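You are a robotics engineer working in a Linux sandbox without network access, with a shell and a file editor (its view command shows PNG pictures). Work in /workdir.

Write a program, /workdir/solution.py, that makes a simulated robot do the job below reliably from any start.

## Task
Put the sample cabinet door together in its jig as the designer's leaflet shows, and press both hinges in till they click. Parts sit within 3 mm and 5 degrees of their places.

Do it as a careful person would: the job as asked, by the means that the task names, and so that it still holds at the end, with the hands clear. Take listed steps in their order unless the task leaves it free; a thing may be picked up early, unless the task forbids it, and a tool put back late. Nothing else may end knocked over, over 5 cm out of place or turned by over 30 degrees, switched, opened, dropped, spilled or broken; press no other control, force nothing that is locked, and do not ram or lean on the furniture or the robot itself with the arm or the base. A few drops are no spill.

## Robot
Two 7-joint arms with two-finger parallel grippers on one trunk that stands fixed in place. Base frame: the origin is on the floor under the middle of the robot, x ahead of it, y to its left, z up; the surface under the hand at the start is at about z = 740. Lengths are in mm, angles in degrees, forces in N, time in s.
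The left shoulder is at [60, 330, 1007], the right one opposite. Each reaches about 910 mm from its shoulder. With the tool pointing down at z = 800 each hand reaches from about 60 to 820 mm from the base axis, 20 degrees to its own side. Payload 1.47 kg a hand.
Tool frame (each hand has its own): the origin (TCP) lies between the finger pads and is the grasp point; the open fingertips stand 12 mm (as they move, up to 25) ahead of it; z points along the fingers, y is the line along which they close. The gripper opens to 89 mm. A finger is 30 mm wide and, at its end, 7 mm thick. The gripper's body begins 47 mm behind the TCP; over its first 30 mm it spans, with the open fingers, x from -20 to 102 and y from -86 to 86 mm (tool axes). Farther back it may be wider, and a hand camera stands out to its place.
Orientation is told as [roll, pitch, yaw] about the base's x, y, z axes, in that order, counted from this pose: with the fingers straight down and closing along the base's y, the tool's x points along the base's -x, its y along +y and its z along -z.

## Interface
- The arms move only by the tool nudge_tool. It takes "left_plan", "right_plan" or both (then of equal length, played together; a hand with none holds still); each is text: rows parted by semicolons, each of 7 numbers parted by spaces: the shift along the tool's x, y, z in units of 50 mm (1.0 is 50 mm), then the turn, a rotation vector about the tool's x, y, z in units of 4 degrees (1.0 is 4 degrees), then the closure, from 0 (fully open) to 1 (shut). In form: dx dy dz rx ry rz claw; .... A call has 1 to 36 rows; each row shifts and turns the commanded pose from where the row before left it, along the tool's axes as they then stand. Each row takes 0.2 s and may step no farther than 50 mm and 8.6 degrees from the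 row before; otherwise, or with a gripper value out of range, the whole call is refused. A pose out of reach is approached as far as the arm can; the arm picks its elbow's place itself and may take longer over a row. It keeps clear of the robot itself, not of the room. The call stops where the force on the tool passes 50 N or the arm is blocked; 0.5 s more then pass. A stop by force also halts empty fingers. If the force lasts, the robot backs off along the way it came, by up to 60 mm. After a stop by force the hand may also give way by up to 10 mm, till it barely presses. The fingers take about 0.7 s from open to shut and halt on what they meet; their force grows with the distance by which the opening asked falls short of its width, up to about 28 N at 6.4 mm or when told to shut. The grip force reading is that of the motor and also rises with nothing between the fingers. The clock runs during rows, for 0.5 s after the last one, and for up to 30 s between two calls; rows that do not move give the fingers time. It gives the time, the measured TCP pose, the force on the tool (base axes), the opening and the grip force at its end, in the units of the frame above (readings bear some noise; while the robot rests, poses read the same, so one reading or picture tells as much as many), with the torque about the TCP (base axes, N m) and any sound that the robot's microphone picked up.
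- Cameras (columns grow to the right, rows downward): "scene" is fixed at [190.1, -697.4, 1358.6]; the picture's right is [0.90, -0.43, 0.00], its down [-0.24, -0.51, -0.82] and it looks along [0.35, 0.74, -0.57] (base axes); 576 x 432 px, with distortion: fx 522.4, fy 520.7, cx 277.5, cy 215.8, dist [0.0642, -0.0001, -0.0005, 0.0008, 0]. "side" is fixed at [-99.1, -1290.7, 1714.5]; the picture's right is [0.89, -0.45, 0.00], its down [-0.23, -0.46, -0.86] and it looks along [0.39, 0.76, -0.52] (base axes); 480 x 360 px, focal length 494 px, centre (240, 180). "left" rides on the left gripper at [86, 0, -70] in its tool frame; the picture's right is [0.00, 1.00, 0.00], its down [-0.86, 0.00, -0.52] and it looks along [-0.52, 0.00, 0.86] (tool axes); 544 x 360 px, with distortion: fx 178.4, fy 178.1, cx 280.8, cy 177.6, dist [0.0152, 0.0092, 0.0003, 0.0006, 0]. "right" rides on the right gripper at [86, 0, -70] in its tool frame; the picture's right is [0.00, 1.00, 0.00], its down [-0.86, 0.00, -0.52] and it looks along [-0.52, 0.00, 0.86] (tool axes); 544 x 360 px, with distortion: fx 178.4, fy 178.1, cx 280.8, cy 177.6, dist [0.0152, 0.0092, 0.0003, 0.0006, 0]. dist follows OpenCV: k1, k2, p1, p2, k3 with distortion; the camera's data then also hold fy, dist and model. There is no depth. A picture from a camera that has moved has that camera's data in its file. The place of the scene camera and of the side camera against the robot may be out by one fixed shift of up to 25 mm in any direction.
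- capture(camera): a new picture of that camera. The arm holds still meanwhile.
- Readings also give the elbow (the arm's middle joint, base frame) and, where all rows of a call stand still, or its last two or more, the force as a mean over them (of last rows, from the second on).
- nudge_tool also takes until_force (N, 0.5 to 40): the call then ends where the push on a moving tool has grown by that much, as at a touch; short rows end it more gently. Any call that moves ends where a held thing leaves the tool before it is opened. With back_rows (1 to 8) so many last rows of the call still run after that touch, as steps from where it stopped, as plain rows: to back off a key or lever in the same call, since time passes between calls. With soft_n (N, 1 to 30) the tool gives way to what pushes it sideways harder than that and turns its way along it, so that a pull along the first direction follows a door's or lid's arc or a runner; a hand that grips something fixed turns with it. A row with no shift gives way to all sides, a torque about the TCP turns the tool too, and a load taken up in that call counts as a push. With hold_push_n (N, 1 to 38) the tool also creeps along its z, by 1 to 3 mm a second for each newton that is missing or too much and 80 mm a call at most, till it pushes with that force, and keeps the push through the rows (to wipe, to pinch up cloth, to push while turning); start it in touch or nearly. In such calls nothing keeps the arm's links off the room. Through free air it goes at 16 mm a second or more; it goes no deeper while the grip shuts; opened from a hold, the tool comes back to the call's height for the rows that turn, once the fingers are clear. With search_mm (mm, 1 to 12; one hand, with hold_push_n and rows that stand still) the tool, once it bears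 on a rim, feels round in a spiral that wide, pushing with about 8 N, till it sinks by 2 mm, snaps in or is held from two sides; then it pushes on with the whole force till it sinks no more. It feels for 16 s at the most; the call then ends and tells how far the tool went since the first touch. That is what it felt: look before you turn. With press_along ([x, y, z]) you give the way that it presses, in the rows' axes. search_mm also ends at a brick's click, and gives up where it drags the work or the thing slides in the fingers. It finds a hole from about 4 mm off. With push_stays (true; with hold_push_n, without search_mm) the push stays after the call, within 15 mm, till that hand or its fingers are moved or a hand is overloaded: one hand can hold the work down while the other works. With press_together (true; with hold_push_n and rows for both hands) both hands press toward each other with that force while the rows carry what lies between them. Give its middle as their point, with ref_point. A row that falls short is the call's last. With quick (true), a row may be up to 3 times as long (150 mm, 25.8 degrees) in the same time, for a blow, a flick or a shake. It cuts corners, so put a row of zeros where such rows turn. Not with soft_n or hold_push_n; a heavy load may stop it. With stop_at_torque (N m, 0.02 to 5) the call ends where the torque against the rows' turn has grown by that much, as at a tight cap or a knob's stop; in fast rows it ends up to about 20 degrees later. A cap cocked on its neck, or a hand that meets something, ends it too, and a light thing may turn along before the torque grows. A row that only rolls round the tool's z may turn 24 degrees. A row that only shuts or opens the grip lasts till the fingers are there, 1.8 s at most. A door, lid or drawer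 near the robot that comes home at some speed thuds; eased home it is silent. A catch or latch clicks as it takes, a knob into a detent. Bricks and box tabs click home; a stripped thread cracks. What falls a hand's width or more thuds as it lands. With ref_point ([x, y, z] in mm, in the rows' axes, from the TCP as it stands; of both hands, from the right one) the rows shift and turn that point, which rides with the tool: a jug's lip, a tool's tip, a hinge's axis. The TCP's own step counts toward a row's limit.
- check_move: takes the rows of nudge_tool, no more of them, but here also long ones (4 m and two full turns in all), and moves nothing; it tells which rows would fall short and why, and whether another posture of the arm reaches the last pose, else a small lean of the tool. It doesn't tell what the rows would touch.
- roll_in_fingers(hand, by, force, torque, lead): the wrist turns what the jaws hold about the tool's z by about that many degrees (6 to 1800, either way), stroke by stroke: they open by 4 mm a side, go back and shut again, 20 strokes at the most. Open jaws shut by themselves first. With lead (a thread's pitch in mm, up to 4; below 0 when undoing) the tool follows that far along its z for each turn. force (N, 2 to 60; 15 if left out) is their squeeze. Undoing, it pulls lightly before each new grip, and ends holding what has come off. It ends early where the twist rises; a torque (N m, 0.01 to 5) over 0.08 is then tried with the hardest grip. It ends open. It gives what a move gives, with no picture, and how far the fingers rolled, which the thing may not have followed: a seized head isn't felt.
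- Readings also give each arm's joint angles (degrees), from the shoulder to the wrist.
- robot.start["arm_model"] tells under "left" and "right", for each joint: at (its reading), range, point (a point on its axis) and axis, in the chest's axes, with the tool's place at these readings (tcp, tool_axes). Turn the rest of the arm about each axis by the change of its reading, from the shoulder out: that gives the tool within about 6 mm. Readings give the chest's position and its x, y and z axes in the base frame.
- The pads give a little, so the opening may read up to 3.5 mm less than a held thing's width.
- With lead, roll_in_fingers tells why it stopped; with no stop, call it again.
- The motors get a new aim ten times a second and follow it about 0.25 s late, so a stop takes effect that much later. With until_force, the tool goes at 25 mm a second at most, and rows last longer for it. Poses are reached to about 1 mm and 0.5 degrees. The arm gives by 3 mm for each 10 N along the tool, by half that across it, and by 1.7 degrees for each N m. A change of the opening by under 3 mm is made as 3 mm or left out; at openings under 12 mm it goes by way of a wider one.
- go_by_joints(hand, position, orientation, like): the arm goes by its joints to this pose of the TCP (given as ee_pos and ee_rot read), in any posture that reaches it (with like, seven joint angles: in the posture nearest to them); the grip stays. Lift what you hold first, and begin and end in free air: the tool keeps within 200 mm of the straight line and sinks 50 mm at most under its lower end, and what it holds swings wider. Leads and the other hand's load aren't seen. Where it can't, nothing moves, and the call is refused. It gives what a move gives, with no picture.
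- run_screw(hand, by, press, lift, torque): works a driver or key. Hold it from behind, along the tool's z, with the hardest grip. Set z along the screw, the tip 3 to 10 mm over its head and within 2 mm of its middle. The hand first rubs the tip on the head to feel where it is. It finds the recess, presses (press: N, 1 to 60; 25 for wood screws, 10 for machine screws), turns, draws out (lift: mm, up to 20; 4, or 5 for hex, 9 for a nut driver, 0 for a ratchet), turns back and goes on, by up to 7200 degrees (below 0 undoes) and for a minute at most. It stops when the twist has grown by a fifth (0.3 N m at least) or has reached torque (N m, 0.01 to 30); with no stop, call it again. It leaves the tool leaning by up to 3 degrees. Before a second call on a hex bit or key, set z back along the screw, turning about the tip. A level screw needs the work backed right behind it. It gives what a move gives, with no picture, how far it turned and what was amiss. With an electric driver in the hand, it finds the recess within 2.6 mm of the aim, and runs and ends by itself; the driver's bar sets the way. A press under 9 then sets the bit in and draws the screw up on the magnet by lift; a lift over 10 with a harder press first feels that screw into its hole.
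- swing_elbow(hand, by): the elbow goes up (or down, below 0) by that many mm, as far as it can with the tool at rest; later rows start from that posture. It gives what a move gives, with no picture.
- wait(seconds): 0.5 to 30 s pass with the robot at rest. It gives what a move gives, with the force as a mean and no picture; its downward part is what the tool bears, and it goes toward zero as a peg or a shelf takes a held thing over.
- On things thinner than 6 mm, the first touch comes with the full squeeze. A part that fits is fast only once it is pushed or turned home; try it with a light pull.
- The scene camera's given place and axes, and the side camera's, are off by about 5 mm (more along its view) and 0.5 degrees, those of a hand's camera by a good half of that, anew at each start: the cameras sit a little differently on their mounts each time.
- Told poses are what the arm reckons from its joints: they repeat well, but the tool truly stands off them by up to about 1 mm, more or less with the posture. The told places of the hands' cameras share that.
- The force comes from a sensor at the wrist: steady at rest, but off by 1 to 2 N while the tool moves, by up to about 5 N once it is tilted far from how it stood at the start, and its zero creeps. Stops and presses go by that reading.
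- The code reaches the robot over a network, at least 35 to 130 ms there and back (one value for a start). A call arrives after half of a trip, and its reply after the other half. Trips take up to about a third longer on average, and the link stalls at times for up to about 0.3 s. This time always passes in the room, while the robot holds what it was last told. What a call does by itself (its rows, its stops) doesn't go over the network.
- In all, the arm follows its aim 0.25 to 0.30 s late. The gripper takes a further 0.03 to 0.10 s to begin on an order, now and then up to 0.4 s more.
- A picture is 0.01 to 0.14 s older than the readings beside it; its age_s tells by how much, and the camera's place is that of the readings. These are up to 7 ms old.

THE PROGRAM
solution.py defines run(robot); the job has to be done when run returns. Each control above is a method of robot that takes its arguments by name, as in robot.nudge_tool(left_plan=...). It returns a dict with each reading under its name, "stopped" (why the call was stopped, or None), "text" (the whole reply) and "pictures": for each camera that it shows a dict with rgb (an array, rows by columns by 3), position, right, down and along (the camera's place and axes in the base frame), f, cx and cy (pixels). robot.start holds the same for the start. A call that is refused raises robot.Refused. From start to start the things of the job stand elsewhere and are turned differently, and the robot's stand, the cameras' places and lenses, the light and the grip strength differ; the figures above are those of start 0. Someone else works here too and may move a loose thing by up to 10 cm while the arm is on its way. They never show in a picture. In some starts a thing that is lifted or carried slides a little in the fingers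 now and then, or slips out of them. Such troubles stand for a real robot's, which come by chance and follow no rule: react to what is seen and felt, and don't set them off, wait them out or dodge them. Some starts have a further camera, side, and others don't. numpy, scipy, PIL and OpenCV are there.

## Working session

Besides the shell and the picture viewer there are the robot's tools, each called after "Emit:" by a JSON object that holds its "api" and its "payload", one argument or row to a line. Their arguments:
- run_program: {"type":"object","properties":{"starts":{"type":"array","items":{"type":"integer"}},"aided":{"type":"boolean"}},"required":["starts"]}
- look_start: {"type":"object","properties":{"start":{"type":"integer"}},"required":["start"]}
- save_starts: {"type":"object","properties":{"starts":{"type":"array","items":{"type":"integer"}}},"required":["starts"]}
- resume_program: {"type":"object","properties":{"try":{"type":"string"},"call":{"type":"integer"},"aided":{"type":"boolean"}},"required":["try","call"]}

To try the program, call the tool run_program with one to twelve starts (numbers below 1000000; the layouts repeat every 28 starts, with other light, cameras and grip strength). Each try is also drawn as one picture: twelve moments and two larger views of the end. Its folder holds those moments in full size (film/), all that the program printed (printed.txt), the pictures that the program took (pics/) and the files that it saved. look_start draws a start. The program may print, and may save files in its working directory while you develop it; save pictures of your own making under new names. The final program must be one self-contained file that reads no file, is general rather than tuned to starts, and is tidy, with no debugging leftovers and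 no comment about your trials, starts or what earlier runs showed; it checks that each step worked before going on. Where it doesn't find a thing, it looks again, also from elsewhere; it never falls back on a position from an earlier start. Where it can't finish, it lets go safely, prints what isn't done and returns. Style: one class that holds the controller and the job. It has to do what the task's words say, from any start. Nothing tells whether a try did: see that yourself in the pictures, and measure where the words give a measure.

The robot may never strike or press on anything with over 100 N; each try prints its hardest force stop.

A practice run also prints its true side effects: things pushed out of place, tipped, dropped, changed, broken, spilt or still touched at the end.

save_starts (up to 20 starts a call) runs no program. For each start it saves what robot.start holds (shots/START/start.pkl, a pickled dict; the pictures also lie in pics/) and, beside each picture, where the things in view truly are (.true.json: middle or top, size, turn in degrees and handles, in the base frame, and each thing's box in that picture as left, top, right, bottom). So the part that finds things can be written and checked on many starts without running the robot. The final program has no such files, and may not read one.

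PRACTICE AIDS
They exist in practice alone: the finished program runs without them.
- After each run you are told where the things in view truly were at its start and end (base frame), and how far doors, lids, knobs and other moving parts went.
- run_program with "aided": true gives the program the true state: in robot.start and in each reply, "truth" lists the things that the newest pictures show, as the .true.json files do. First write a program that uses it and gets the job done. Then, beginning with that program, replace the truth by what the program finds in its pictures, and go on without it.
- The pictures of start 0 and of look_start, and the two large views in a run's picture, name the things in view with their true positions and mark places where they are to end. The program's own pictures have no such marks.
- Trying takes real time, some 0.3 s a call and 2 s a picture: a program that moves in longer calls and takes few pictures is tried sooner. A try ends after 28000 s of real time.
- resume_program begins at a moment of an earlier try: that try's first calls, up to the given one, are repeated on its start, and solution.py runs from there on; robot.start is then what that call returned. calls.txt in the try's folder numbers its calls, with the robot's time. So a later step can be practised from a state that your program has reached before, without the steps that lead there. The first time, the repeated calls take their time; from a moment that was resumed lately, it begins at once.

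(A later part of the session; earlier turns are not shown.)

```bash
cd /workdir && cat src/f_find.py
```

```text
# ------------------------------------------------------------------------------- finding things

LIKELY, SURE = 0.55, 0.72
CERTAIN = 1.0
TEAL, WOOD = -0.5, 1.5


def plan_matches(views, height, measure, solid, border, yaws, step):
    """Poses, best first, at which a plan of the views measures high on the box and low round it."""
    x_range, y_range = (0, 1200), (-800, 800)
    total = count = 0
    for view in views:
        image, seen = plan_view(view, shift(z=height), x_range, y_range, step)
        total, count = total + seen * measure(image.clip(0)), count + seen
    plan = (total / np.maximum(count, 1)).astype(np.float32)
    plan[count == 0] = np.median(plan[count > 0])
    middle, _, half = box_parts(solid)
    size = int((np.hypot(*half[:2]) + border) / step)
    grid = step * np.stack(np.meshgrid(*[np.arange(-size, size + 1)] * 2, 0, indexing="ij"), -1)
    matches = []
    for yaw in yaws:
        beyond = (np.abs(apply(turn(Z, -yaw), grid[:, :, 0]))[..., :2] - half[:2]).max(-1)
        band = np.abs(beyond) < border
        pattern = band * (np.sign(beyond[band]).mean() - np.sign(beyond)) / band.sum()
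        scores = cv2.matchTemplate(plan, pattern.astype(np.float32), cv2.TM_CCORR)
        for _ in range(3):
            _, score, _, (column, row) = cv2.minMaxLoc(scores)
            cv2.circle(scores, (column, row), int(50 / step), float(scores.min()), -1)
            matches.append((score, shift(x_range[0] + (row + size) * step,
                                         y_range[0] + (column + size) * step, height)
                            @ turn(Z, yaw) @ pose(-middle - half * Z)))
    return [frame for _, frame in sorted(matches, key=lambda match: -match[0])]


def find_board(views):
    """The jig's rough pose, from the dark board on the light table."""
    rough = plan_matches(views, TABLE_HEIGHT + BOARD_THICKNESS,
                         lambda image: -image[..., 0] / 200 - 0.6 * warmth(image).clip(-0.5, 1.5),
                         BOARD, 30, range(-20, 21, 2), 4.0)[0]
    fits = [fit_pose(views, JIG, rough @ shift(y=aside), NO_BOXES, ((20, 20, 5), (0.2, 0.2, 3)),
                     (4, 3, 2)) for aside in (0, -40, -20, 20, 40)]
    return max(fits, key=lambda fit: support(views, JIG, fit, NO_BOXES)[0])


def find_leaflet(views, jig):
    """The leaflet's pose, from its cool paper against the warm table beyond the jig."""
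    sheet = [(-1, y, z) for y in np.linspace(-0.95, 0.95, 12) for z in (-0.93,)] + [
        (-1, y, z) for y in (-0.95, 0.95) for z in np.linspace(-0.9, -0.4, 5)]
    sheet = apply(LEAFLET_SHEET, sheet)
    beside = np.r_[sheet[:12] * (0, 1, 0) - 10 * X, sheet[12:] * (1, 1.11, 1)]
    frames = np.array([jig @ shift(x, y, -BOARD_THICKNESS) @ turn(Z, yaw) for x in range(224, 360, 8)
                       for y in range(-200, 201, 10) for yaw in range(-12, 13, 3)])
    total = np.zeros(len(frames))
    for view in nearest_views(views, apply(jig, (250, 0, 0)), 6):
        points = apply(frames, np.r_[sheet, beside])
        pixels = project(view, points).round().astype(int).clip(0, np.array(view.image.shape[1::-1]) - 1)
        white = (cv2.medianBlur(whiteness(view.image), 5) / 200).clip(0.45, 0.8)
        seen = visible(view, points.reshape(-1, 3), NO_BOXES).reshape(len(frames), 2, -1).all(1)
        values = white[pixels[..., 1], pixels[..., 0]].reshape(len(frames), 2, -1)
        total += (seen * (values[:, 0] - values[:, 1])).sum(1)
    fits = []
    for _ in range(4):
        guess = frames[total.argmax()]
        total[np.linalg.norm((frames - guess)[:, :2, 3] / (12, 35), axis=1) < 1] = -np.inf
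        fits.append(fit_pose(views, LEAFLET, guess, NO_BOXES, ((8, 8, 0.1), (0.1, 0.1, 2)), (5, 3, 2)))
    return max(fits, key=lambda fit: support(views, LEAFLET, fit, NO_BOXES)[0])


def nearest_views(views, point, count):
    seeing = [view for view in views if visible(view, point[None], NO_BOXES)[0]] or views[:1]
    return sorted(seeing, key=lambda view: np.linalg.norm(view.camera[:3, 3] - point))[:count]


def on_table(jig, point):
    x, y, z = apply(inverse(jig), point)
    return -270 < x < 400 and abs(y) < 520 and -25 < z < 230


def colour_samples(views, points, solids):
    """The colours of these points in all the views that show them."""
    return np.concatenate([np.zeros((0, 3))] + [
        colours(view, project(view, points[seen])) for view in views
        for seen in [visible(view, points, solids)] if seen.any()])


def usual(values):
    return np.median(values, 0) if len(values) else np.zeros(values.shape[1:])


def warmth(colour):
    """Zero for white and grey, one for wood, far more for brass, below zero for teal."""
    colour = colour.clip(0) + 8
    return 2.5 * np.log(colour[..., 0] / colour[..., 2])


def whiteness(colour):
    return colour[..., 2] - 1.5 * (colour[..., 0] - colour[..., 2]).clip(0)


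def brassiness(colour):
    """Between zero and one; brass is yellower than wood, even where that lies in shade."""
    red, green, blue = np.moveaxis(colour.clip(0), -1, 0)
    return ((green - blue - 0.3 * (red - green)) / (green + 25) * 5 - 0.9).clip(0, 1)


def cross_2d(first, second):
    return first[..., 0] * second[..., 1] - first[..., 1] * second[..., 0]


def enclosing_quad(hull):
    """Drops the sides of a convex polygon that matter least until four are left."""
    points = cv2.approxPolyDP(hull, 0.8, True)[:, 0].astype(float)
    while len(points) > 4:
        sides = np.roll(points, -1, 0) - points
        before, after = np.roll(sides, 1, 0), np.roll(sides, -1, 0)
        bend = cross_2d(before, after)
        stretch = cross_2d(sides, after) / np.where(bend > 1e-6, bend, np.nan)
        drop = np.argmin(np.nan_to_num(stretch * cross_2d(before, sides), nan=np.inf))
        points[drop] += np.nan_to_num(stretch[drop]) * before[drop]
        points = np.delete(points, (drop + 1) % len(points), 0)
    return points.astype(np.float32) if len(points) == 4 else None


def quads(view, shape):
    """The corners, undistorted, of the four-sided patches that have the shape's colour."""
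    image = cv2.GaussianBlur(view.image, (0, 0), 0.6)
    if shape is SLAT:
        layers = [image[..., 1], 70 + 2.5 * (image[..., 1] - image[..., 0])]
    else:
        layers = [whiteness(image), cv2.morphologyEx(whiteness(image), cv2.MORPH_CLOSE, np.ones((9, 9)))]
    for layer, level in itertools.product(layers, range(90, 215, 10)):
        mask = cv2.morphologyEx((layer > level).astype(np.uint8), cv2.MORPH_OPEN, np.ones((3, 3)))
        for contour in cv2.findContours(mask, cv2.RETR_LIST, cv2.CHAIN_APPROX_NONE)[0]:
            if 200 < cv2.contourArea(contour) < 30000:
                outline = (undistort(view, contour) * view.focal[0]).astype(np.float32)
                corners = enclosing_quad(cv2.convexHull(outline)[:, 0])
                if corners is not None and cv2.contourArea(outline) > 0.85 * cv2.contourArea(corners):
                    yield corners / view.focal[0]


def box_guesses(view, shape):
    """Poses of the shape that would show one of its long faces as one of the patches."""
    half = box_parts(shape.solids[0])[2]
    thin, wide, long = np.argsort(half)
    for corners, (across, deep), start in itertools.product(
            quads(view, shape), ((wide, thin), (thin, wide)), (0, 1)):
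        face = np.array([(-1, -1, 0), (1, -1, 0), (1, 1, 0), (-1, 1, 0)]) * half[[across, long, deep]]
        axes = np.eye(3)[[across, long]]
        _, turns, shifts, errors = cv2.solvePnPGeneric(
            face, np.roll(corners, start, 0), np.eye(3), None, flags=cv2.SOLVEPNP_IPPE)
        for rotation, position, error in zip(turns, shifts, errors):
            if error[0] * view.focal[0] < 1.5:
                found = pose(position[:, 0], cv2.Rodrigues(rotation)[0])
                behind = np.sign(found[:3, 2] @ found[:3, 3]) * half[deep]
                found = (view.camera @ found @ shift(z=behind)
                         @ pose(rotation=np.r_[axes, [np.cross(*axes)]]))
                yield found
                yield levelled(found, long)


def levelled(frame, axis):
    """The pose rolled about one of its axes until the next one lies level or upright."""
    first, second = frame[2, (axis + 1) % 3], frame[2, (axis + 2) % 3]
    return frame @ turn(np.eye(3)[axis], (np.degrees(np.arctan2(second, first)) + 45) % 90 - 45)


def views_for(shape, views):
    """Brass glints too much for its edges to tell, so hinges are fitted to their silhouettes."""
    if shape is not HINGE:
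        return views
    masks = [cv2.morphologyEx(cv2.GaussianBlur(brassiness(view.image), (0, 0), 0.7), cv2.MORPH_CLOSE,
                              cv2.getStructuringElement(cv2.MORPH_ELLIPSE, (7, 7))) for view in views]
    return [SimpleNamespace(**{**vars(view), "image": np.dstack([100 * mask] * 3)})
            for view, mask in zip(views, masks)]


def patch_spots(view, mask, heights):
    """The points that each small patch of the mask would cover at each of the heights."""
    count, labels, stats, _ = cv2.connectedComponentsWithStats(mask.astype(np.uint8))
    for label in range(1, count):
        if 25 < stats[label, cv2.CC_STAT_AREA] < 6000:
            sights, eye = rays(view, np.argwhere(labels == label)[:, ::-1]), view.camera[:3, 3]
            for height in heights:
                spots = eye + sights * ((height - eye[2]) / sights[:, 2:].clip(max=-0.05))
                if np.ptp(spots, axis=0).max() < 70:
                    yield spots


def hinge_guesses(view, jig):
    """Poses of a hinge, lying or standing at likely heights, behind each brass patch."""
    for spots in patch_spots(view, view.image[..., 0] > 50, jig[2, 3] + np.array([-2, 7, 16, 27, 52])):
        x, y = np.linalg.eigh(np.cov(spots[:, :2].T))[1][:, 1]
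        for yaw in np.degrees(np.arctan2(y, x)) + np.array([0, -35, 35]):
            yield pose(spots.mean(0)) @ turn(Z, yaw) @ turn(Y, 90)
        yield pose(spots.mean(0))


def standing_guesses(views, shape, jig):
    """Poses of a stile that stands on its edge, or of a rail that stands on a tenon."""
    if shape is STILE:
        return plan_matches(views, jig[2, 3] + STILE_HEIGHT, lambda image: whiteness(image).clip(60, 180),
                            STILE_BODY, 12, range(-90, 90, 3), 3.0)[:12]
    if shape is not RAIL:
        return []
    tenons = [spots.mean(0) for view in views
              for spots in patch_spots(view, warmth(view.image) > WOOD, jig[2, 3] + np.array([125, 135]))
              if on_table(jig, spots.mean(0))]
    woods = [warmth(colour_samples(views, tenon[None], NO_BOXES)) > WOOD for tenon in tenons]
    order = np.argsort([-wood.sum() / (len(wood) + 2) for wood in woods])
    return [pose(tenons[index] - 62.5 * Z) @ turn(Z, yaw) for index in order[:6] for yaw in range(0, 180, 30)]


def holes_up(views, frame, solids):
    """The stile's pose slid and turned over till its two holes lie on those in the pictures."""
    frames = [frame @ turn(Y, over) @ shift(y=along) for over in (0, 180) for along in range(-60, 61, 3)]
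    scores = [support(views, HOLES, guess, solids, 1.5)[0] for guess in frames]
    if max(scores) < 0.45:
        return min(frame, frame @ turn(Y, 180), key=lambda guess: guess[2, 2])
    return frames[np.argmax(scores)]


def same_place(shape, first, second, distance, angle):
    """Whether two poses of a part agree, half turns about its axes aside."""
    likeness = np.abs((first * second)[..., :3, 2 if shape is HINGE else 0:3].sum(-2)).min(-1)
    return ((np.linalg.norm((first - second)[..., :3, 3], axis=-1) < distance)
            & (likeness > np.cos(np.radians(angle))))


def body_colour(views, shape, frame, solids):
    """Colour samples from the part's uppermost face."""
    up = np.abs(frame[2, :3]).argmax()
    grid = np.array(list(itertools.product((-0.8, -0.4, 0.4, 0.8), repeat=2)))
    points = apply(frame @ shape.solids[0], np.insert(grid, up, np.sign(frame[2, up]), axis=1))
    return colour_samples(views, points, np.concatenate([solids, frame @ shape.screens]))


def colour_match(views, shape, frame, solids):
    """Between zero and one: how well the colours at this pose suit the part."""
    if shape is HINGE:
        core = apply(frame, [(x, y, z) for x, y in ((4, 0), (-4, 0), (0, 4), (0, -4))
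                             for z in (-11, -5, 5, 11)])
        brass = colour_samples(views, core, solids)[:, 0] / 100
        return min(1, 1.3 * brass.sum() / max(len(brass), 8))
    body = body_colour(views, shape, frame, solids)
    if len(body) < 6:
        return 0.0
    tint, bright = usual(warmth(body)), usual(body[:, 1])
    if shape is SLAT:
        return float(tint < TEAL or (tint > 0.1 and bright > 120))
    if shape is STILE:
        return float(abs(tint) < 0.6 and bright > 130)
    tenons = colour_samples(views, apply(frame, list(itertools.product((-4, 4), (-7, 7), (-64, 64)))),
                            np.concatenate([solids, frame @ shape.screens]))
    return np.clip(2.5 * (usual(warmth(tenons)) - tint), 0, 1) * (abs(tint) < 0.8)


def likelihood(views, shape, frame, solids):
    """How well edges and colours bear out a part at this pose; about 0.8 for a true one."""
    edges = support(views, shape, frame, solids, 1.5 if shape is HINGE else 1.0)[0]
    return edges * colour_match(views, shape, frame, solids)


def ranked_guesses(views, shape, jig):
    """Likely poses of such parts, those that were guessed most often first."""
    guesses, votes = [], []
    for view in views:
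        for guess in hinge_guesses(view, jig) if shape is HINGE else box_guesses(view, shape):
            if on_table(jig, guess[:3, 3]):
                alike = np.flatnonzero(same_place(shape, np.reshape(guesses, (-1, 4, 4)), guess, 6, 10))
                if len(alike):
                    votes[alike[0]] += 1
                else:
                    guesses.append(guess)
                    votes.append(1)
    if shape is HINGE:
        votes = [colour_match(views, shape, guess, NO_BOXES) for guess in guesses]
    return [guesses[index] for index in np.argsort(np.negative(votes), kind="stable")[:150]]


def find_parts(views, shape, count, jig, solids, expected=()):
    """Up to so many poses at which the views show such parts, clear of the solids."""
    core = box_skin(shape.solids[:1] @ box(0.5, 0.6, 0.6), 10)
    views, found, doubtful = views_for(shape, views), [], []

    def others():
        return np.concatenate([solids] + [other @ shape.solids for other in found])

    def free(frame, sunk=0):
        return len(found) < count and box_distance(apply(frame, core), others(), 5).min() > -sunk

    def weigh(guess, slack, reaches):
        near = nearest_views(views, guess[:3, 3], 6)
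        frame = fit_pose(near, shape, guess, others(), slack, reaches)
        if shape is STILE and free(frame):
            frame = holes_up(near, frame, others())
        frame = fit_pose(near, shape, frame, others(), np.divide(slack, 2), (2, 2))
        score = likelihood(views, shape, frame, others()) if free(frame) else 0
        if score > SURE:
            found.append(frame)
        elif score > LIKELY:
            doubtful.append((score, frame))

    for guess in expected:
        weigh(guess, (1, 0.5), (2,))
    for source in (ranked_guesses, standing_guesses)[::-1 if shape is STILE else 1]:
        for guess in source(views, shape, jig) if len(found) < count else ():
            if free(guess, 8):
                weigh(guess, (12, 12), (4, 3) if shape is SLAT or shape is HINGE else (7, 4, 3))
    for _, frame in sorted(doubtful, key=lambda fit: -fit[0]):
        if free(frame):
            found.append(frame)
    return found


def groove_signs(view, frame, solids):
    """For the rail's sides at -y and +y: above zero if the view shows a groove, below if none.

    A groove shows as a dark band on the side and as a dark notch in the shoulders.
    """
    across, signs = np.linspace(-9, 9, 19), np.zeros(2)
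    end = np.sign(apply(inverse(frame), view.camera[:3, 3])[2])
    strips = ([(22.5, z) for z in range(-40, 41, 10)], [(y, end * 53.5) for y in (17, 18, 19, 20)])
    for (index, side), strip in itertools.product(enumerate((-1, 1)), strips):
        points = apply(frame, [(x, side * y, z) for y, z in strip for x in across])
        seen = visible(view, points, np.concatenate([solids, frame @ RAIL.solids]))
        pixels = project(view, points).reshape(len(strip), -1, 2)
        along = np.gradient(pixels[:, 9], axis=0)
        span = np.abs(cross_2d(pixels[:, -1] - pixels[:, 0], unit(along)))
        rows = seen.reshape(len(strip), -1).all(1) & (span > 8) & (np.linalg.norm(along, axis=1) > 0.6)
        if rows.sum() >= 3:
            profile = np.log(np.median(colours(view, pixels[rows]).mean(2), 0).clip(0) + 15)
            rim = np.minimum(np.maximum.accumulate(profile), np.maximum.accumulate(profile[::-1])[::-1])
            signs[index] += (np.clip((rim - profile).max() / 0.1 - 1.2, -1, 1)
                             * min(2, (np.median(span[rows]) - 7) / 5))
    return signs


def screw_signs(view, frame, solids):
    """For the hinge's ends at -z and +z: above zero if the view shows a screw, below if none.

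    The steel screw is bluer than the brass round it, in light as in shade.
    """
    rim, signs = ring(5.3)[:, 0], np.zeros(2)
    spots = np.array([(x, y, 0) for x, y in itertools.product(range(-3, 4), repeat=2) if x * x + y * y < 11])
    for index, end in enumerate((-1, 1)):
        points = apply(frame, np.r_[rim, spots] + end * HINGE_LENGTH / 2 * Z)
        sight = view.camera[:3, 3] - points.mean(0)
        size = 2 * HINGE_RADIUS * view.focal[0] * end * (frame[:3, 2] @ sight) / (sight @ sight)
        if size > 7 and visible(view, points[len(rim):], solids).all():
            red, _, blue = colours(view, project(view, points)).clip(0).T
            steel = blue / (red + 12)
            contrast = np.percentile(steel[len(rim):], 90) - np.percentile(steel[:len(rim)], 65)
            signs[index] = np.clip(contrast / 0.08 - 1.5, -1, 1) * min(1, (size - 6) / 4)
    return signs


def lying_flat(frame, jig):
    """A hinge's pose, laid exactly flat if it is low enough to lie on the board or the table."""
    height = apply(inverse(jig), frame[:3, 3])[2] - HINGE_RADIUS
    floor = 0 if height > -BOARD_THICKNESS / 2 else -BOARD_THICKNESS
    if height - floor > 2.5 or abs(frame[2, 2]) > 0.4:
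        return frame
    axis = unit(frame[:3, 2] * (1, 1, 0))
    across = unit(np.cross(frame[:3, 1], axis))
    return pose(frame[:3, 3] + (floor - height) * Z, np.c_[across, np.cross(axis, across), axis])
```

```bash
cd /workdir && cat src/g_grips.py src/h_seats.py src/m_control.py
```

```text
# ---------------------------------------------------------------------------------------- grips

FINGER_PLAY = 12.0
APPROACH, LIFT, HOVER = 80.0, 60.0, 30.0
SKEWS = ([(0, 0)], [(15, 0), (-15, 0), (30, 0), (-30, 0), (0, 4), (0, 7), (0, 10)])
# Shifts along and across a part and turns about the vertical to try where it lands on a ledge.
DODGES = {"rail": [(x, y, 0) for x, y in ((2, 0), (-2, 0), (0, 2), (0, -2), (4, 0), (-4, 0))],
          "slat": [(1.3, 0, 0), (-1.3, 0, 0), (0, 0, 0.8), (0, 0, -0.8), (2.5, 0, 0), (-2.5, 0, 0),
                   (1.3, 1.5, 0.8), (-1.3, -1.5, 0.8), (1.3, -1.5, -0.8), (-1.3, 1.5, -0.8)],
          "hinge stile": [(1.3, 0, 0), (-1.3, 0, 0), (0, 0, 0.5), (0, 0, -0.5), (0, 2, 0), (0, -2, 0),
                          (2.6, 0, 0), (-2.6, 0, 0)],
          "hinge": [(x, y, 0) for x, y in ((1.5, 0), (-1.5, 0), (0, 1.5), (0, -1.5))]}
# How far short of its seat a part may be let go, with the cost of that, and the push that seats it.
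SHORTS = {"slat": ((0, 0), (6, 1.5), (12, 3), (20, 4), (32, 5), (50, 6), (75, 7)), "hinge": ((8, 0),)}
PUSHES = {"rail": 12, "slat": 8, "hinge stile": 20, "hinge": 40}
# Shifts along the tool's x and z and turns about its y by which a part may have slid.
SLIDES = [(0, 0, 0), (5, 0, 0), (-5, 0, 0), (0, 6, 0), (0, 0, 8), (0, 0, -8), (0, 12, 0),
          (12, 0, 0), (-12, 0, 0), (0, 0, 18), (0, 0, -18)]
DEAR = 10.0
MOST_MOVES, MOST_SETBACKS = 60, 6


def make_grips(shape, closing):
    """Tool poses in the part's frame that pinch it along one of its axes, and their costs."""
    half = box_parts(shape.solids[0])[2]
    width, axis = 2 * half[closing], np.eye(3)[closing]
    short, long = sorted({0, 1, 2} - {closing}, key=lambda index: half[index])
    half = half.clip(max=90)

    def grid(short_ticks, long_ticks):
        return np.array([u * np.eye(3)[short] + v * np.eye(3)[long]
                         for u in short_ticks for v in long_ticks])

    touch, play, angles = half[[short, long]], half[[short, long]] - (2, 0), range(0, 360, 10)
    if shape is HINGE and closing == 2:
        touch, play, angles = (4, 4), (5, 12), (90,)
    elif shape is HINGE:
        touch[0] = 0.5
    face = grid(np.linspace(-1, 1, 12) * touch[0], np.linspace(-1, 1, 45) * touch[1])
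    tips = grid(np.linspace(-1, 1, 11) * play[0], np.linspace(-1, 1, 13) * play[1])
    along = np.eye(3)[long]
    turns = np.array([turn(axis, angle) @ pose(rotation=np.c_[side * np.cross(axis, along), side * axis, along])
                      for angle in angles for side in (-1, 1)])
    tools = (np.array([pose(tip) for tip in tips])[:, None] @ turns).reshape(-1, 4, 4)
    local = apply(inverse(tools), face)
    touching = (np.abs(local[..., 0]) < 13.5) & (local[..., 2] < -1.5) & (local[..., 2] > -36)
    counts = touching.sum(1)
    centres = touching @ face / counts.clip(1)[:, None]
    tools = tools @ shift(z=-fingertip(width))
    body = np.concatenate([gripper_boxes(width)[4:], gripper_boxes(width + FINGER_PLAY)[4:]])
    good = (counts > 0.3 * counts.max()) & (box_gaps(tools[:, None] @ body, 0, shape.solids).min(1) > 5)
    good &= box_gaps(tools[:, None] @ gripper_boxes(width)[4:6], 0, shape.solids).min(1) > 3
    costs = counts.max() / counts.clip(1) + ((centres / (25, 25, 45)) ** 2).sum(1)
    return SimpleNamespace(width=width, tools=tools[good], centres=centres[good], costs=costs[good])


GRIPS = {shape.name: [make_grips(shape, axis) for axis in axes]
         for shape, axes in ((RAIL, (1, 0)), (SLAT, (0, 2)), (STILE, (0,)), (HINGE, (1, 2)))}


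def room_costs(tools, opening, sweeps, obstacles):
    """Grows as the gripper, swept from each tool pose, comes near obstacles; infinite at a touch."""
    solids, costs = gripper_boxes(opening), np.zeros(len(tools))
    sweeps = np.broadcast_to(sweeps, (len(tools), 3))
    for pieces, least, enough, scale in ((solids[:4], 1.4, 3.5, 2), (solids[4:], 4, 12.0, 6)):
        live = np.flatnonzero(np.isfinite(costs))
        gaps = box_gaps(tools[live, None] @ pieces, sweeps[live, None], obstacles, enough).min(1)
        costs[live] += np.where(gaps > least, ((enough - gaps) / scale) ** 2, np.inf)
    return costs


def make_goal(frame, cost=0.0, seat=None, short=0.0):
    """A pose at which to let go of a part: on the board, or in a seat and short of its end."""
    return SimpleNamespace(frame=shift(z=short) @ frame, home=frame, cost=cost, seat=seat, short=short,
                           depth=0.0 if seat is None else seat.depth - short)


def cheapest(plans):
    return min((plan for plan in plans if plan is not None), key=lambda plan: plan.cost, default=None)


# ---------------------------------------------------------------------------------- the leaflet

SHOULDER = STILE_HEIGHT + RAIL_LENGTH
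DOOR_TOP = SHOULDER + STILE_HEIGHT
HINGE_PROUD = 17.0
STILE_SEAT = shift(z=SHOULDER + STILE_HEIGHT / 2)


def make_seat(step, name, shape, kind, frame, mouth, guide, lead=0.0):
    """A part's place in the jig's frame.

    The part enters at the height of the mouth, after passing between other parts for the length
    of the lead. The guide is what a camera sees of the mouth.
    """
    foot = apply(frame @ shape.solids, -Z)[:, 2].min()
    return SimpleNamespace(step=step, name=name, shape=shape, kind=kind, frame=frame, guide=guide,
                           lead=lead, mouth=np.r_[frame[:2, 3], mouth], depth=mouth - foot + lead)


def rail_seat(name, kind, y):
    frame = shift(0, y, STILE_HEIGHT + RAIL_LENGTH / 2) @ turn(Z, 180 * (y > 0))
    return make_seat(0, name, RAIL, kind, frame, STILE_HEIGHT, JIG)


def rail_tops(places):
    edges = np.r_[box_edges(RAIL_BODY, True), TENON_EDGES[TENON_EDGES[:, 0, 2] > 0]].reshape(-1, 3)
    frames = [shift(0, y, SHOULDER - RAIL_LENGTH / 2) for y in places]
    return make_shape(NO_BOXES, [apply(frame, edges).reshape(-1, 2, 3) for frame in frames], 3)


def slat_seat(row, kind, side):
    frame = shift(0, side * RAIL_PITCH / 2, STILE_HEIGHT - GROOVE_DEPTH + 40 * row - 20)
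    return make_seat(row, f"the {kind} slat of row {row}", SLAT, kind, frame, SHOULDER,
                     rail_tops((0, side * RAIL_PITCH)), TENON_LENGTH)


def hinge_seat(name, y):
    guide = make_shape(NO_BOXES, [box_edges(STILE_SEAT @ STILE_BODY, True), ring(7.0) + (0, y, DOOR_TOP)], 4)
    return make_seat(5, name, HINGE, "hinge", shift(0, y, DOOR_TOP + HINGE_PROUD - HINGE_LENGTH / 2), DOOR_TOP, guide)


SEATS = [rail_seat("the middle rail", "middle", 0), rail_seat("the left end rail", "end", RAIL_PITCH),
         rail_seat("the right end rail", "end", -RAIL_PITCH),
         *[slat_seat(row, kind, side) for row in (1, 2, 3) for kind, side in (("teal", 1), ("cream", -1))],
         make_seat(4, "the hinge stile", STILE, "stile", STILE_SEAT, SHOULDER + TENON_LENGTH,
                   rail_tops((-RAIL_PITCH, 0, RAIL_PITCH))),
         hinge_seat("the left hinge", 130), hinge_seat("the right hinge", -130)]
LAST_STEP = {seat.shape.name: seat.step for seat in SEATS}


# ------------------------------------------------------------------------------------ the robot

# Where each hand looks in the jig's frame: x, y, the tool's yaw and the camera's distance.
SURVEY = {"left": [(0, 60, 10, 260), (0, 150, 90, 220), (0, 260, 180, 260), (0, 80, 270, 220)],
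          "right": [(80, -120, -10, 260), (70, -330, -10, 260), (-130, -300, -10, 260),
                    (0, -320, -90, 260), (110, -300, 180, 260), (110, -60, 180, 260),
                    (-120, -100, 180, 260), (0, -150, 90, 260)]}
# The room that is left to the leaflet and the loose parts until they have been seen.
UNSEEN = np.array([shift(235, 0, -9) @ turn(Y, 28) @ box((0, 20), 260, (0, 320)),
                   box(240, (-450, 400), (0, 100))])
# Where to look for a part that the survey has not shown.
SEARCH = {"left": [(x, y, None, 240) for y in (420, 230, 40) for x in (-180, 130)],
          "right": [(x, y, None, 240) for y in (-420, -250, -80) for x in (-180, 130)]}


class DoorAssembler:
    """Moves the arms, keeps track of the parts and builds the door."""

    def __init__(self, robot):
        self.robot = robot
        self.reading = robot.start
        self.arms = {hand: arm_model(robot.start["arm_model"][hand], robot.start["chest position"],
                                     hand == "left") for hand in HANDS}
        self.closure = dict.fromkeys(HANDS, 0.0)
        self.aims = dict.fromkeys(HANDS)
        self.held = dict.fromkeys(HANDS)
        self.mounts = dict.fromkeys(HANDS, CAMERA_MOUNT)
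        self.gains = dict.fromkeys(HANDS, np.ones(3, np.float32))
        self.random = np.random.default_rng(0)
        self.working = None
        self.clicked = False
        self.jig = None
        self.leaflet = NO_BOXES
        self.unseen = NO_BOXES
        self.parts = []
        self.views = []

    # ---- readings and plain moves

    def tool(self, hand):
        angles = Rotation.from_euler("xyz", self.reading[f"{hand}_ee_rot"], degrees=True)
        return pose(self.reading[f"{hand}_ee_pos"], angles.as_matrix() @ TOOL_DOWN)

    def joints(self, hand):
        return np.array(self.reading[f"{hand}_joint angles"], float)

    def opening(self, hand):
        return self.reading[f"{hand}_opening"]

    def force(self, hand):
        return np.array(self.reading[f"{hand}_wrist_force"], float)

    def aim(self, hand):
        """The pose that the arm was last sent to, which its rows start from."""
        aim, give = self.aims[hand], 8 + 1.5 * np.linalg.norm(self.force(hand))
        return self.tool(hand) if aim is None or apart(aim, self.tool(hand))[0] > give else aim

    def nudge(self, hand, rows, **options):
        """Plays rows of shift (mm) and turn (degrees) in tool axes; tells if the call stopped."""
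        rows, aim = np.array(rows, float), self.aim(hand)
        plan = ";".join(" ".join(f"{value:.5f}" for value in (*row[:3] / 50, *row[3:] / 4,
                                                              self.closure[hand])) for row in rows)
        self.reading = self.robot.nudge_tool(**{f"{hand}_plan": plan}, **options)
        for row in rows:
            aim = twisted(aim, np.r_[row[:3], np.radians(row[3:])])
        self.aims[hand] = None if self.reading["stopped"] else aim
        self.clicked |= any(sound in self.reading["text"] for sound in ("snap", "click"))
        return bool(self.reading["stopped"])

    def slide(self, hand, target, step=20.0, **options):
        """Goes straight to the target in rows of at most step mm; tells if the call stopped."""
        twist = twist_between(self.aim(hand), target)
        count = int(min(36, 1 + max(np.linalg.norm(twist[:3]) / step,
                                    np.degrees(np.linalg.norm(twist[3:])) / 4)))
        rows = [np.r_[Rotation.from_rotvec(twist[3:] * row / count).inv().apply(twist[:3]),
                      np.degrees(twist[3:])] / count for row in range(count)]
        return self.nudge(hand, rows, **options)

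    def set_opening(self, hand, opening):
        closure = float(np.clip(1 - opening / FULL_OPENING, 0, 1))
        if closure != self.closure[hand]:
            self.closure[hand] = closure
            self.nudge(hand, np.zeros((1, 6)))

    # ---- keeping clear

    def fixtures(self):
        return self.jig @ np.concatenate([JIG.solids, RACKS])

    def part_solids(self, without=None):
        return np.concatenate([NO_BOXES] + [part.pose @ part.shape.solids for part in self.parts
                                            if part is not without and part.hand is None])

    def obstacles(self, without=None):
        return np.concatenate([self.jig @ ROOM, TRUNK, self.fixtures(), self.leaflet,
                               self.unseen, self.part_solids(without)])

    def hand_solids(self, hand):
        """The gripper and what it holds, in the tool's frame."""
        solids, part = gripper_boxes(self.opening(hand)), self.held[hand]
        return solids if part is None else np.concatenate([solids, part.grip @ part.shape.solids])

    def arm_clearance(self, hand, joints, obstacles):
        """For each posture, how near the links come to the obstacles and to the other arm."""
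        other = other_hand(hand)
        balls, radii = link_balls(self.arms[hand], joints)[:, 3:], LINK_BALLS[3:, 4]
        others = link_balls(self.arms[other], self.joints(other)[None])[0]
        solids = np.concatenate([obstacles, self.tool(other) @ self.hand_solids(other)])
        gaps = np.linalg.norm(balls[:, :, None] - others, axis=-1) - LINK_BALLS[:, 4] - 10
        return (np.minimum(box_distance(balls, solids, 100), gaps.min(2)) - radii).min(1)

    def path_clearance(self, hand, joints, obstacles):
        """The same for the whole arm with its gripper and load."""
        arm, other = self.arms[hand], other_hand(hand)
        skin = apply(tool_poses(arm, joints), box_skin(self.hand_solids(hand), 20))
        solids = np.concatenate([obstacles, self.tool(other) @ self.hand_solids(other)])
        others = link_balls(self.arms[other], self.joints(other)[None])
        balls = np.concatenate([link_balls(arm, joints)[:, :15], others.repeat(len(joints), 0)], 1)
        gaps = (np.linalg.norm(skin[:, ::7, None] - balls[:, None], axis=-1)
                - np.r_[LINK_BALLS[:15, 4], LINK_BALLS[:, 4]] - 10)
        return np.min([box_distance(skin, solids, 40).min(1), gaps.min((1, 2)),
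                       self.arm_clearance(hand, joints, obstacles)], axis=0)

    def posture_costs(self, hand, joints, obstacles):
        room = self.arm_clearance(hand, joints, obstacles)
        return np.where(room > 12, posture_cost(self.arms[hand], joints) + ((35 - room).clip(0) / 15) ** 2, np.inf)

    def postures(self, hand, targets, obstacles, travel=0.0):
        """For each tool pose the best clear posture and its cost, infinite where there is none."""
        arm, targets = self.arms[hand], np.asarray(targets)
        best, costs = np.zeros((len(targets), 7)), np.full(len(targets), np.inf)
        near = np.flatnonzero(within_reach(arm, targets))
        if len(near):
            seeds = posture_seeds(arm, targets[near])
            seeds = np.concatenate([seeds, np.tile(self.joints(hand), (len(near), 1, 1))], 1)
            joints, arrived = solve_joints(arm, targets[near].repeat(seeds.shape[1], 0),
                                           seeds.reshape(-1, 7))
            cost = np.where(arrived, travel * np.abs(joints - self.joints(hand)).max(1) / 100, np.inf)
            if arrived.any():
                cost[arrived] += self.posture_costs(hand, joints[arrived], obstacles)
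            cost = cost.reshape(len(near), -1)
            best[near] = joints.reshape(len(near), -1, 7)[np.arange(len(near)), cost.argmin(1)]
            costs[near] = cost.min(1)
        return best, costs

    def route(self, hand, goal):
        """Postures that lead to the goal on clear, straight joint moves, or None."""
        arm, obstacles = self.arms[hand], self.obstacles()
        ends = np.array([self.joints(hand), goal])
        at_ends = self.path_clearance(hand, ends, obstacles)
        checked = {}
        if at_ends[1] < 1:
            return None

        def clear(first, second):
            path = np.linspace(first, second, 3 + int(np.abs(second - first).max() / 3))
            away = np.abs(path[:, None] - ends).max(2)
            wanted = np.minimum(22, (at_ends - 1.5 + 0.5 * (away - 2).clip(0)).min(1))
            return (self.path_clearance(hand, path, obstacles) > wanted).all()

        if clear(*ends):
            return [goal]
        tools = tool_poses(arm, ends)
        lifted = [shift(-back, 0, height) @ tools @ shift(z=-away) for back, height, away in (
            (0, 60, 0), (0, 0, 70), (40, 130, 0), (0, 90, 60), (100, 220, 0))]
        raised, arrived = solve_joints(arm, np.concatenate(lifted), np.tile(ends, (len(lifted), 1)))
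        nodes = np.r_[ends, raised[arrived]]
        for spread in (0.5, 1, 1.5, 2):
            first, second = nodes[self.random.integers(len(nodes), size=(2, 120))]
            samples = first + (second - first) * self.random.normal(0.5, 0.5, (120, 7)).clip(0, 1)
            samples += spread * self.random.normal(0, (15, 20, 10, 20, 30, 25, 10), samples.shape)
            samples = samples.clip(arm.range[:, 0] + 8, arm.range[:, 1] - 8)
            nodes = np.r_[nodes, samples[self.path_clearance(hand, samples, obstacles) > 30][:30]]
            lengths = 15 + np.linalg.norm((nodes[:, None] - nodes) * JOINT_WEIGHTS, axis=-1)
            for _ in range(80):
                for edge in (edge for edge, free in checked.items() if not free):
                    lengths[edge] = lengths[edge[::-1]] = np.inf
                onward = dijkstra(lengths, indices=1, return_predecessors=True)[1]
                if onward[0] < 0:
                    break
                path = [0]
                while path[-1] != 1:
                    edge = (path[-1], onward[path[-1]])
                    if edge not in checked:
                        checked[edge] = clear(*nodes[list(edge)])
                    if not checked[edge]:
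                        break
                    path.append(edge[1])
                else:
                    return list(nodes[path[1:]])
        return None

    def swing(self, hand, goal, splits=3):
        """One straight joint move, halved while it is long or the robot refuses it."""
        start = self.joints(hand)
        if np.abs(goal - start)[:6].max() < 50 or not splits:
            target = tool_poses(self.arms[hand], goal[None])[0]
            angles = Rotation.from_matrix(target[:3, :3] @ TOOL_DOWN).as_euler("xyz", degrees=True)
            try:
                self.reading = self.robot.go_by_joints(
                    hand=hand, position=target[:3, 3].tolist(), orientation=angles.tolist(),
                    like=goal.tolist())
                self.aims[hand] = None if self.reading["stopped"] else target
                return not self.reading["stopped"]
            except self.robot.Refused:
                if not splits:
                    return False
        return self.swing(hand, (start + goal) / 2, splits - 1) and self.swing(hand, goal, splits - 1)

    def withdraw(self, hand):
        """Backs the hand out of a tight place on the straight way that leaves it most room."""
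        tool, obstacles, lengths = self.aim(hand), self.obstacles(), np.arange(0, 161, 8.0)
        if self.path_clearance(hand, self.joints(hand)[None], obstacles)[0] > 15:
            return
        ways = []
        for way in unit([Z, Z - tool[:3, 2], -tool[:3, 2], Z - X]):
            tools = np.array([pose(way * length) @ tool for length in lengths])
            joints, arrived = solve_joints(self.arms[hand], tools, np.tile(self.joints(hand), (len(tools), 1)))
            room = np.where(arrived, self.path_clearance(hand, joints, obstacles), -99)
            merit = room.clip(max=24) - 6 * (room[0] - np.minimum.accumulate(room)) - lengths / 40
            ways.append((merit.max(), tools[merit.argmax()]))
        self.slide(hand, max(ways, key=lambda way: way[0])[1], 10)

    def travel(self, hand, goal):
        """Takes the arm to a posture through free air; tells if it arrived."""
        self.withdraw(hand)
        route = self.route(hand, goal)
        return route is not None and all(self.swing(hand, posture) for posture in route)

    def reach_any(self, hand, targets, penalties=0.0):
        """Goes to the most convenient of the tool poses and gives its index, or None."""
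        obstacles = self.obstacles()
        joints, costs = self.postures(hand, targets, obstacles, travel=1.0)
        costs = np.where(self.path_clearance(hand, joints, obstacles) > 12, costs + penalties, np.inf)
        for index in np.argsort(costs)[:4]:
            if np.isfinite(costs[index]) and self.travel(hand, joints[index]):
                return index
        return None

    def park(self, hand):
        sign = self.arms[hand].sign
        self.reach_any(hand, [shift(x, -y * sign, 1080) @ turn(Z, -yaw * sign) @ pose(rotation=TOOL_DOWN)
                              for x, y in ((300, 300), (330, 260)) for yaw in range(45, 320, 45)])

    # ---- looking

    def view_of(self, hand, picture):
        view = make_view(picture, hand, self.tool(hand), self.mounts[hand], self.opening(hand))
        view.image *= self.gains[hand]
        return view

    def snap(self, hand):
        return self.view_of(hand, self.robot.capture(camera=hand)["pictures"][hand])

    def look_at(self, hand, point, distance, yaws, leans=(0, 15, 30)):
        """A picture of the point with the tool at one of the yaws, leaning out as need be."""
        outward = unit(np.cross(Z, point - self.arms[hand].points[0]))
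        choices = list(itertools.product(yaws, leans, (0, 50, 100)))
        targets = [pose(point) @ turn(outward, -lean) @ turn(Z, yaw) @ pose(rotation=TOOL_DOWN)
                   @ pose(-apply(CAMERA_MOUNT, unit((0, -0.3, 1)) * (distance + farther)))
                   for yaw, lean, farther in choices]
        if self.reach_any(hand, targets, np.dot(choices, (0, 0.1, 0.06))) is None:
            return None
        return self.snap(hand)

    def survey(self, places, unseen):
        """Pictures of the places, first by one hand and then by the other, clear of the unseen."""
        views, self.unseen = [], self.jig @ unseen
        for hand in HANDS[::-1] if self.working == "right" else HANDS:
            self.take_turn(hand)
            self.set_opening(hand, FULL_OPENING)
            for x, y, yaw, distance in places[hand]:
                yaws = self.random.uniform(0, 360, 3) if yaw is None else [yaw, yaw - 20, yaw + 20]
                views.append(self.look_at(hand, apply(self.jig, (x, y, 20)), distance, yaws))
        self.unseen = NO_BOXES
        return [view for view in views if view is not None]

    def find_jig(self):
        """Finds the jig and the leaflet and calibrates the cameras; gives the pictures taken."""
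        views = [self.view_of(hand, self.reading["pictures"][hand]) for hand in HANDS]
        self.jig = find_board(views)
        views += self.survey(SURVEY, UNSEEN)
        self.jig, self.mounts = calibrate(views, JIG, self.jig, NO_BOXES)
        white = apply(self.jig, [(x, y, STILE_HEIGHT) for x in (-8, 8) for y in range(-190, 191, 10)])
        for hand in HANDS:
            own = [view for view in views if view.hand == hand]
            self.gains[hand] = 200 / usual(colour_samples(own, white, self.jig @ JIG.solids))
            for view in own:
                view.image *= self.gains[hand]
        self.leaflet = find_leaflet(views, self.jig) @ LEAFLET.solids
        return views
```

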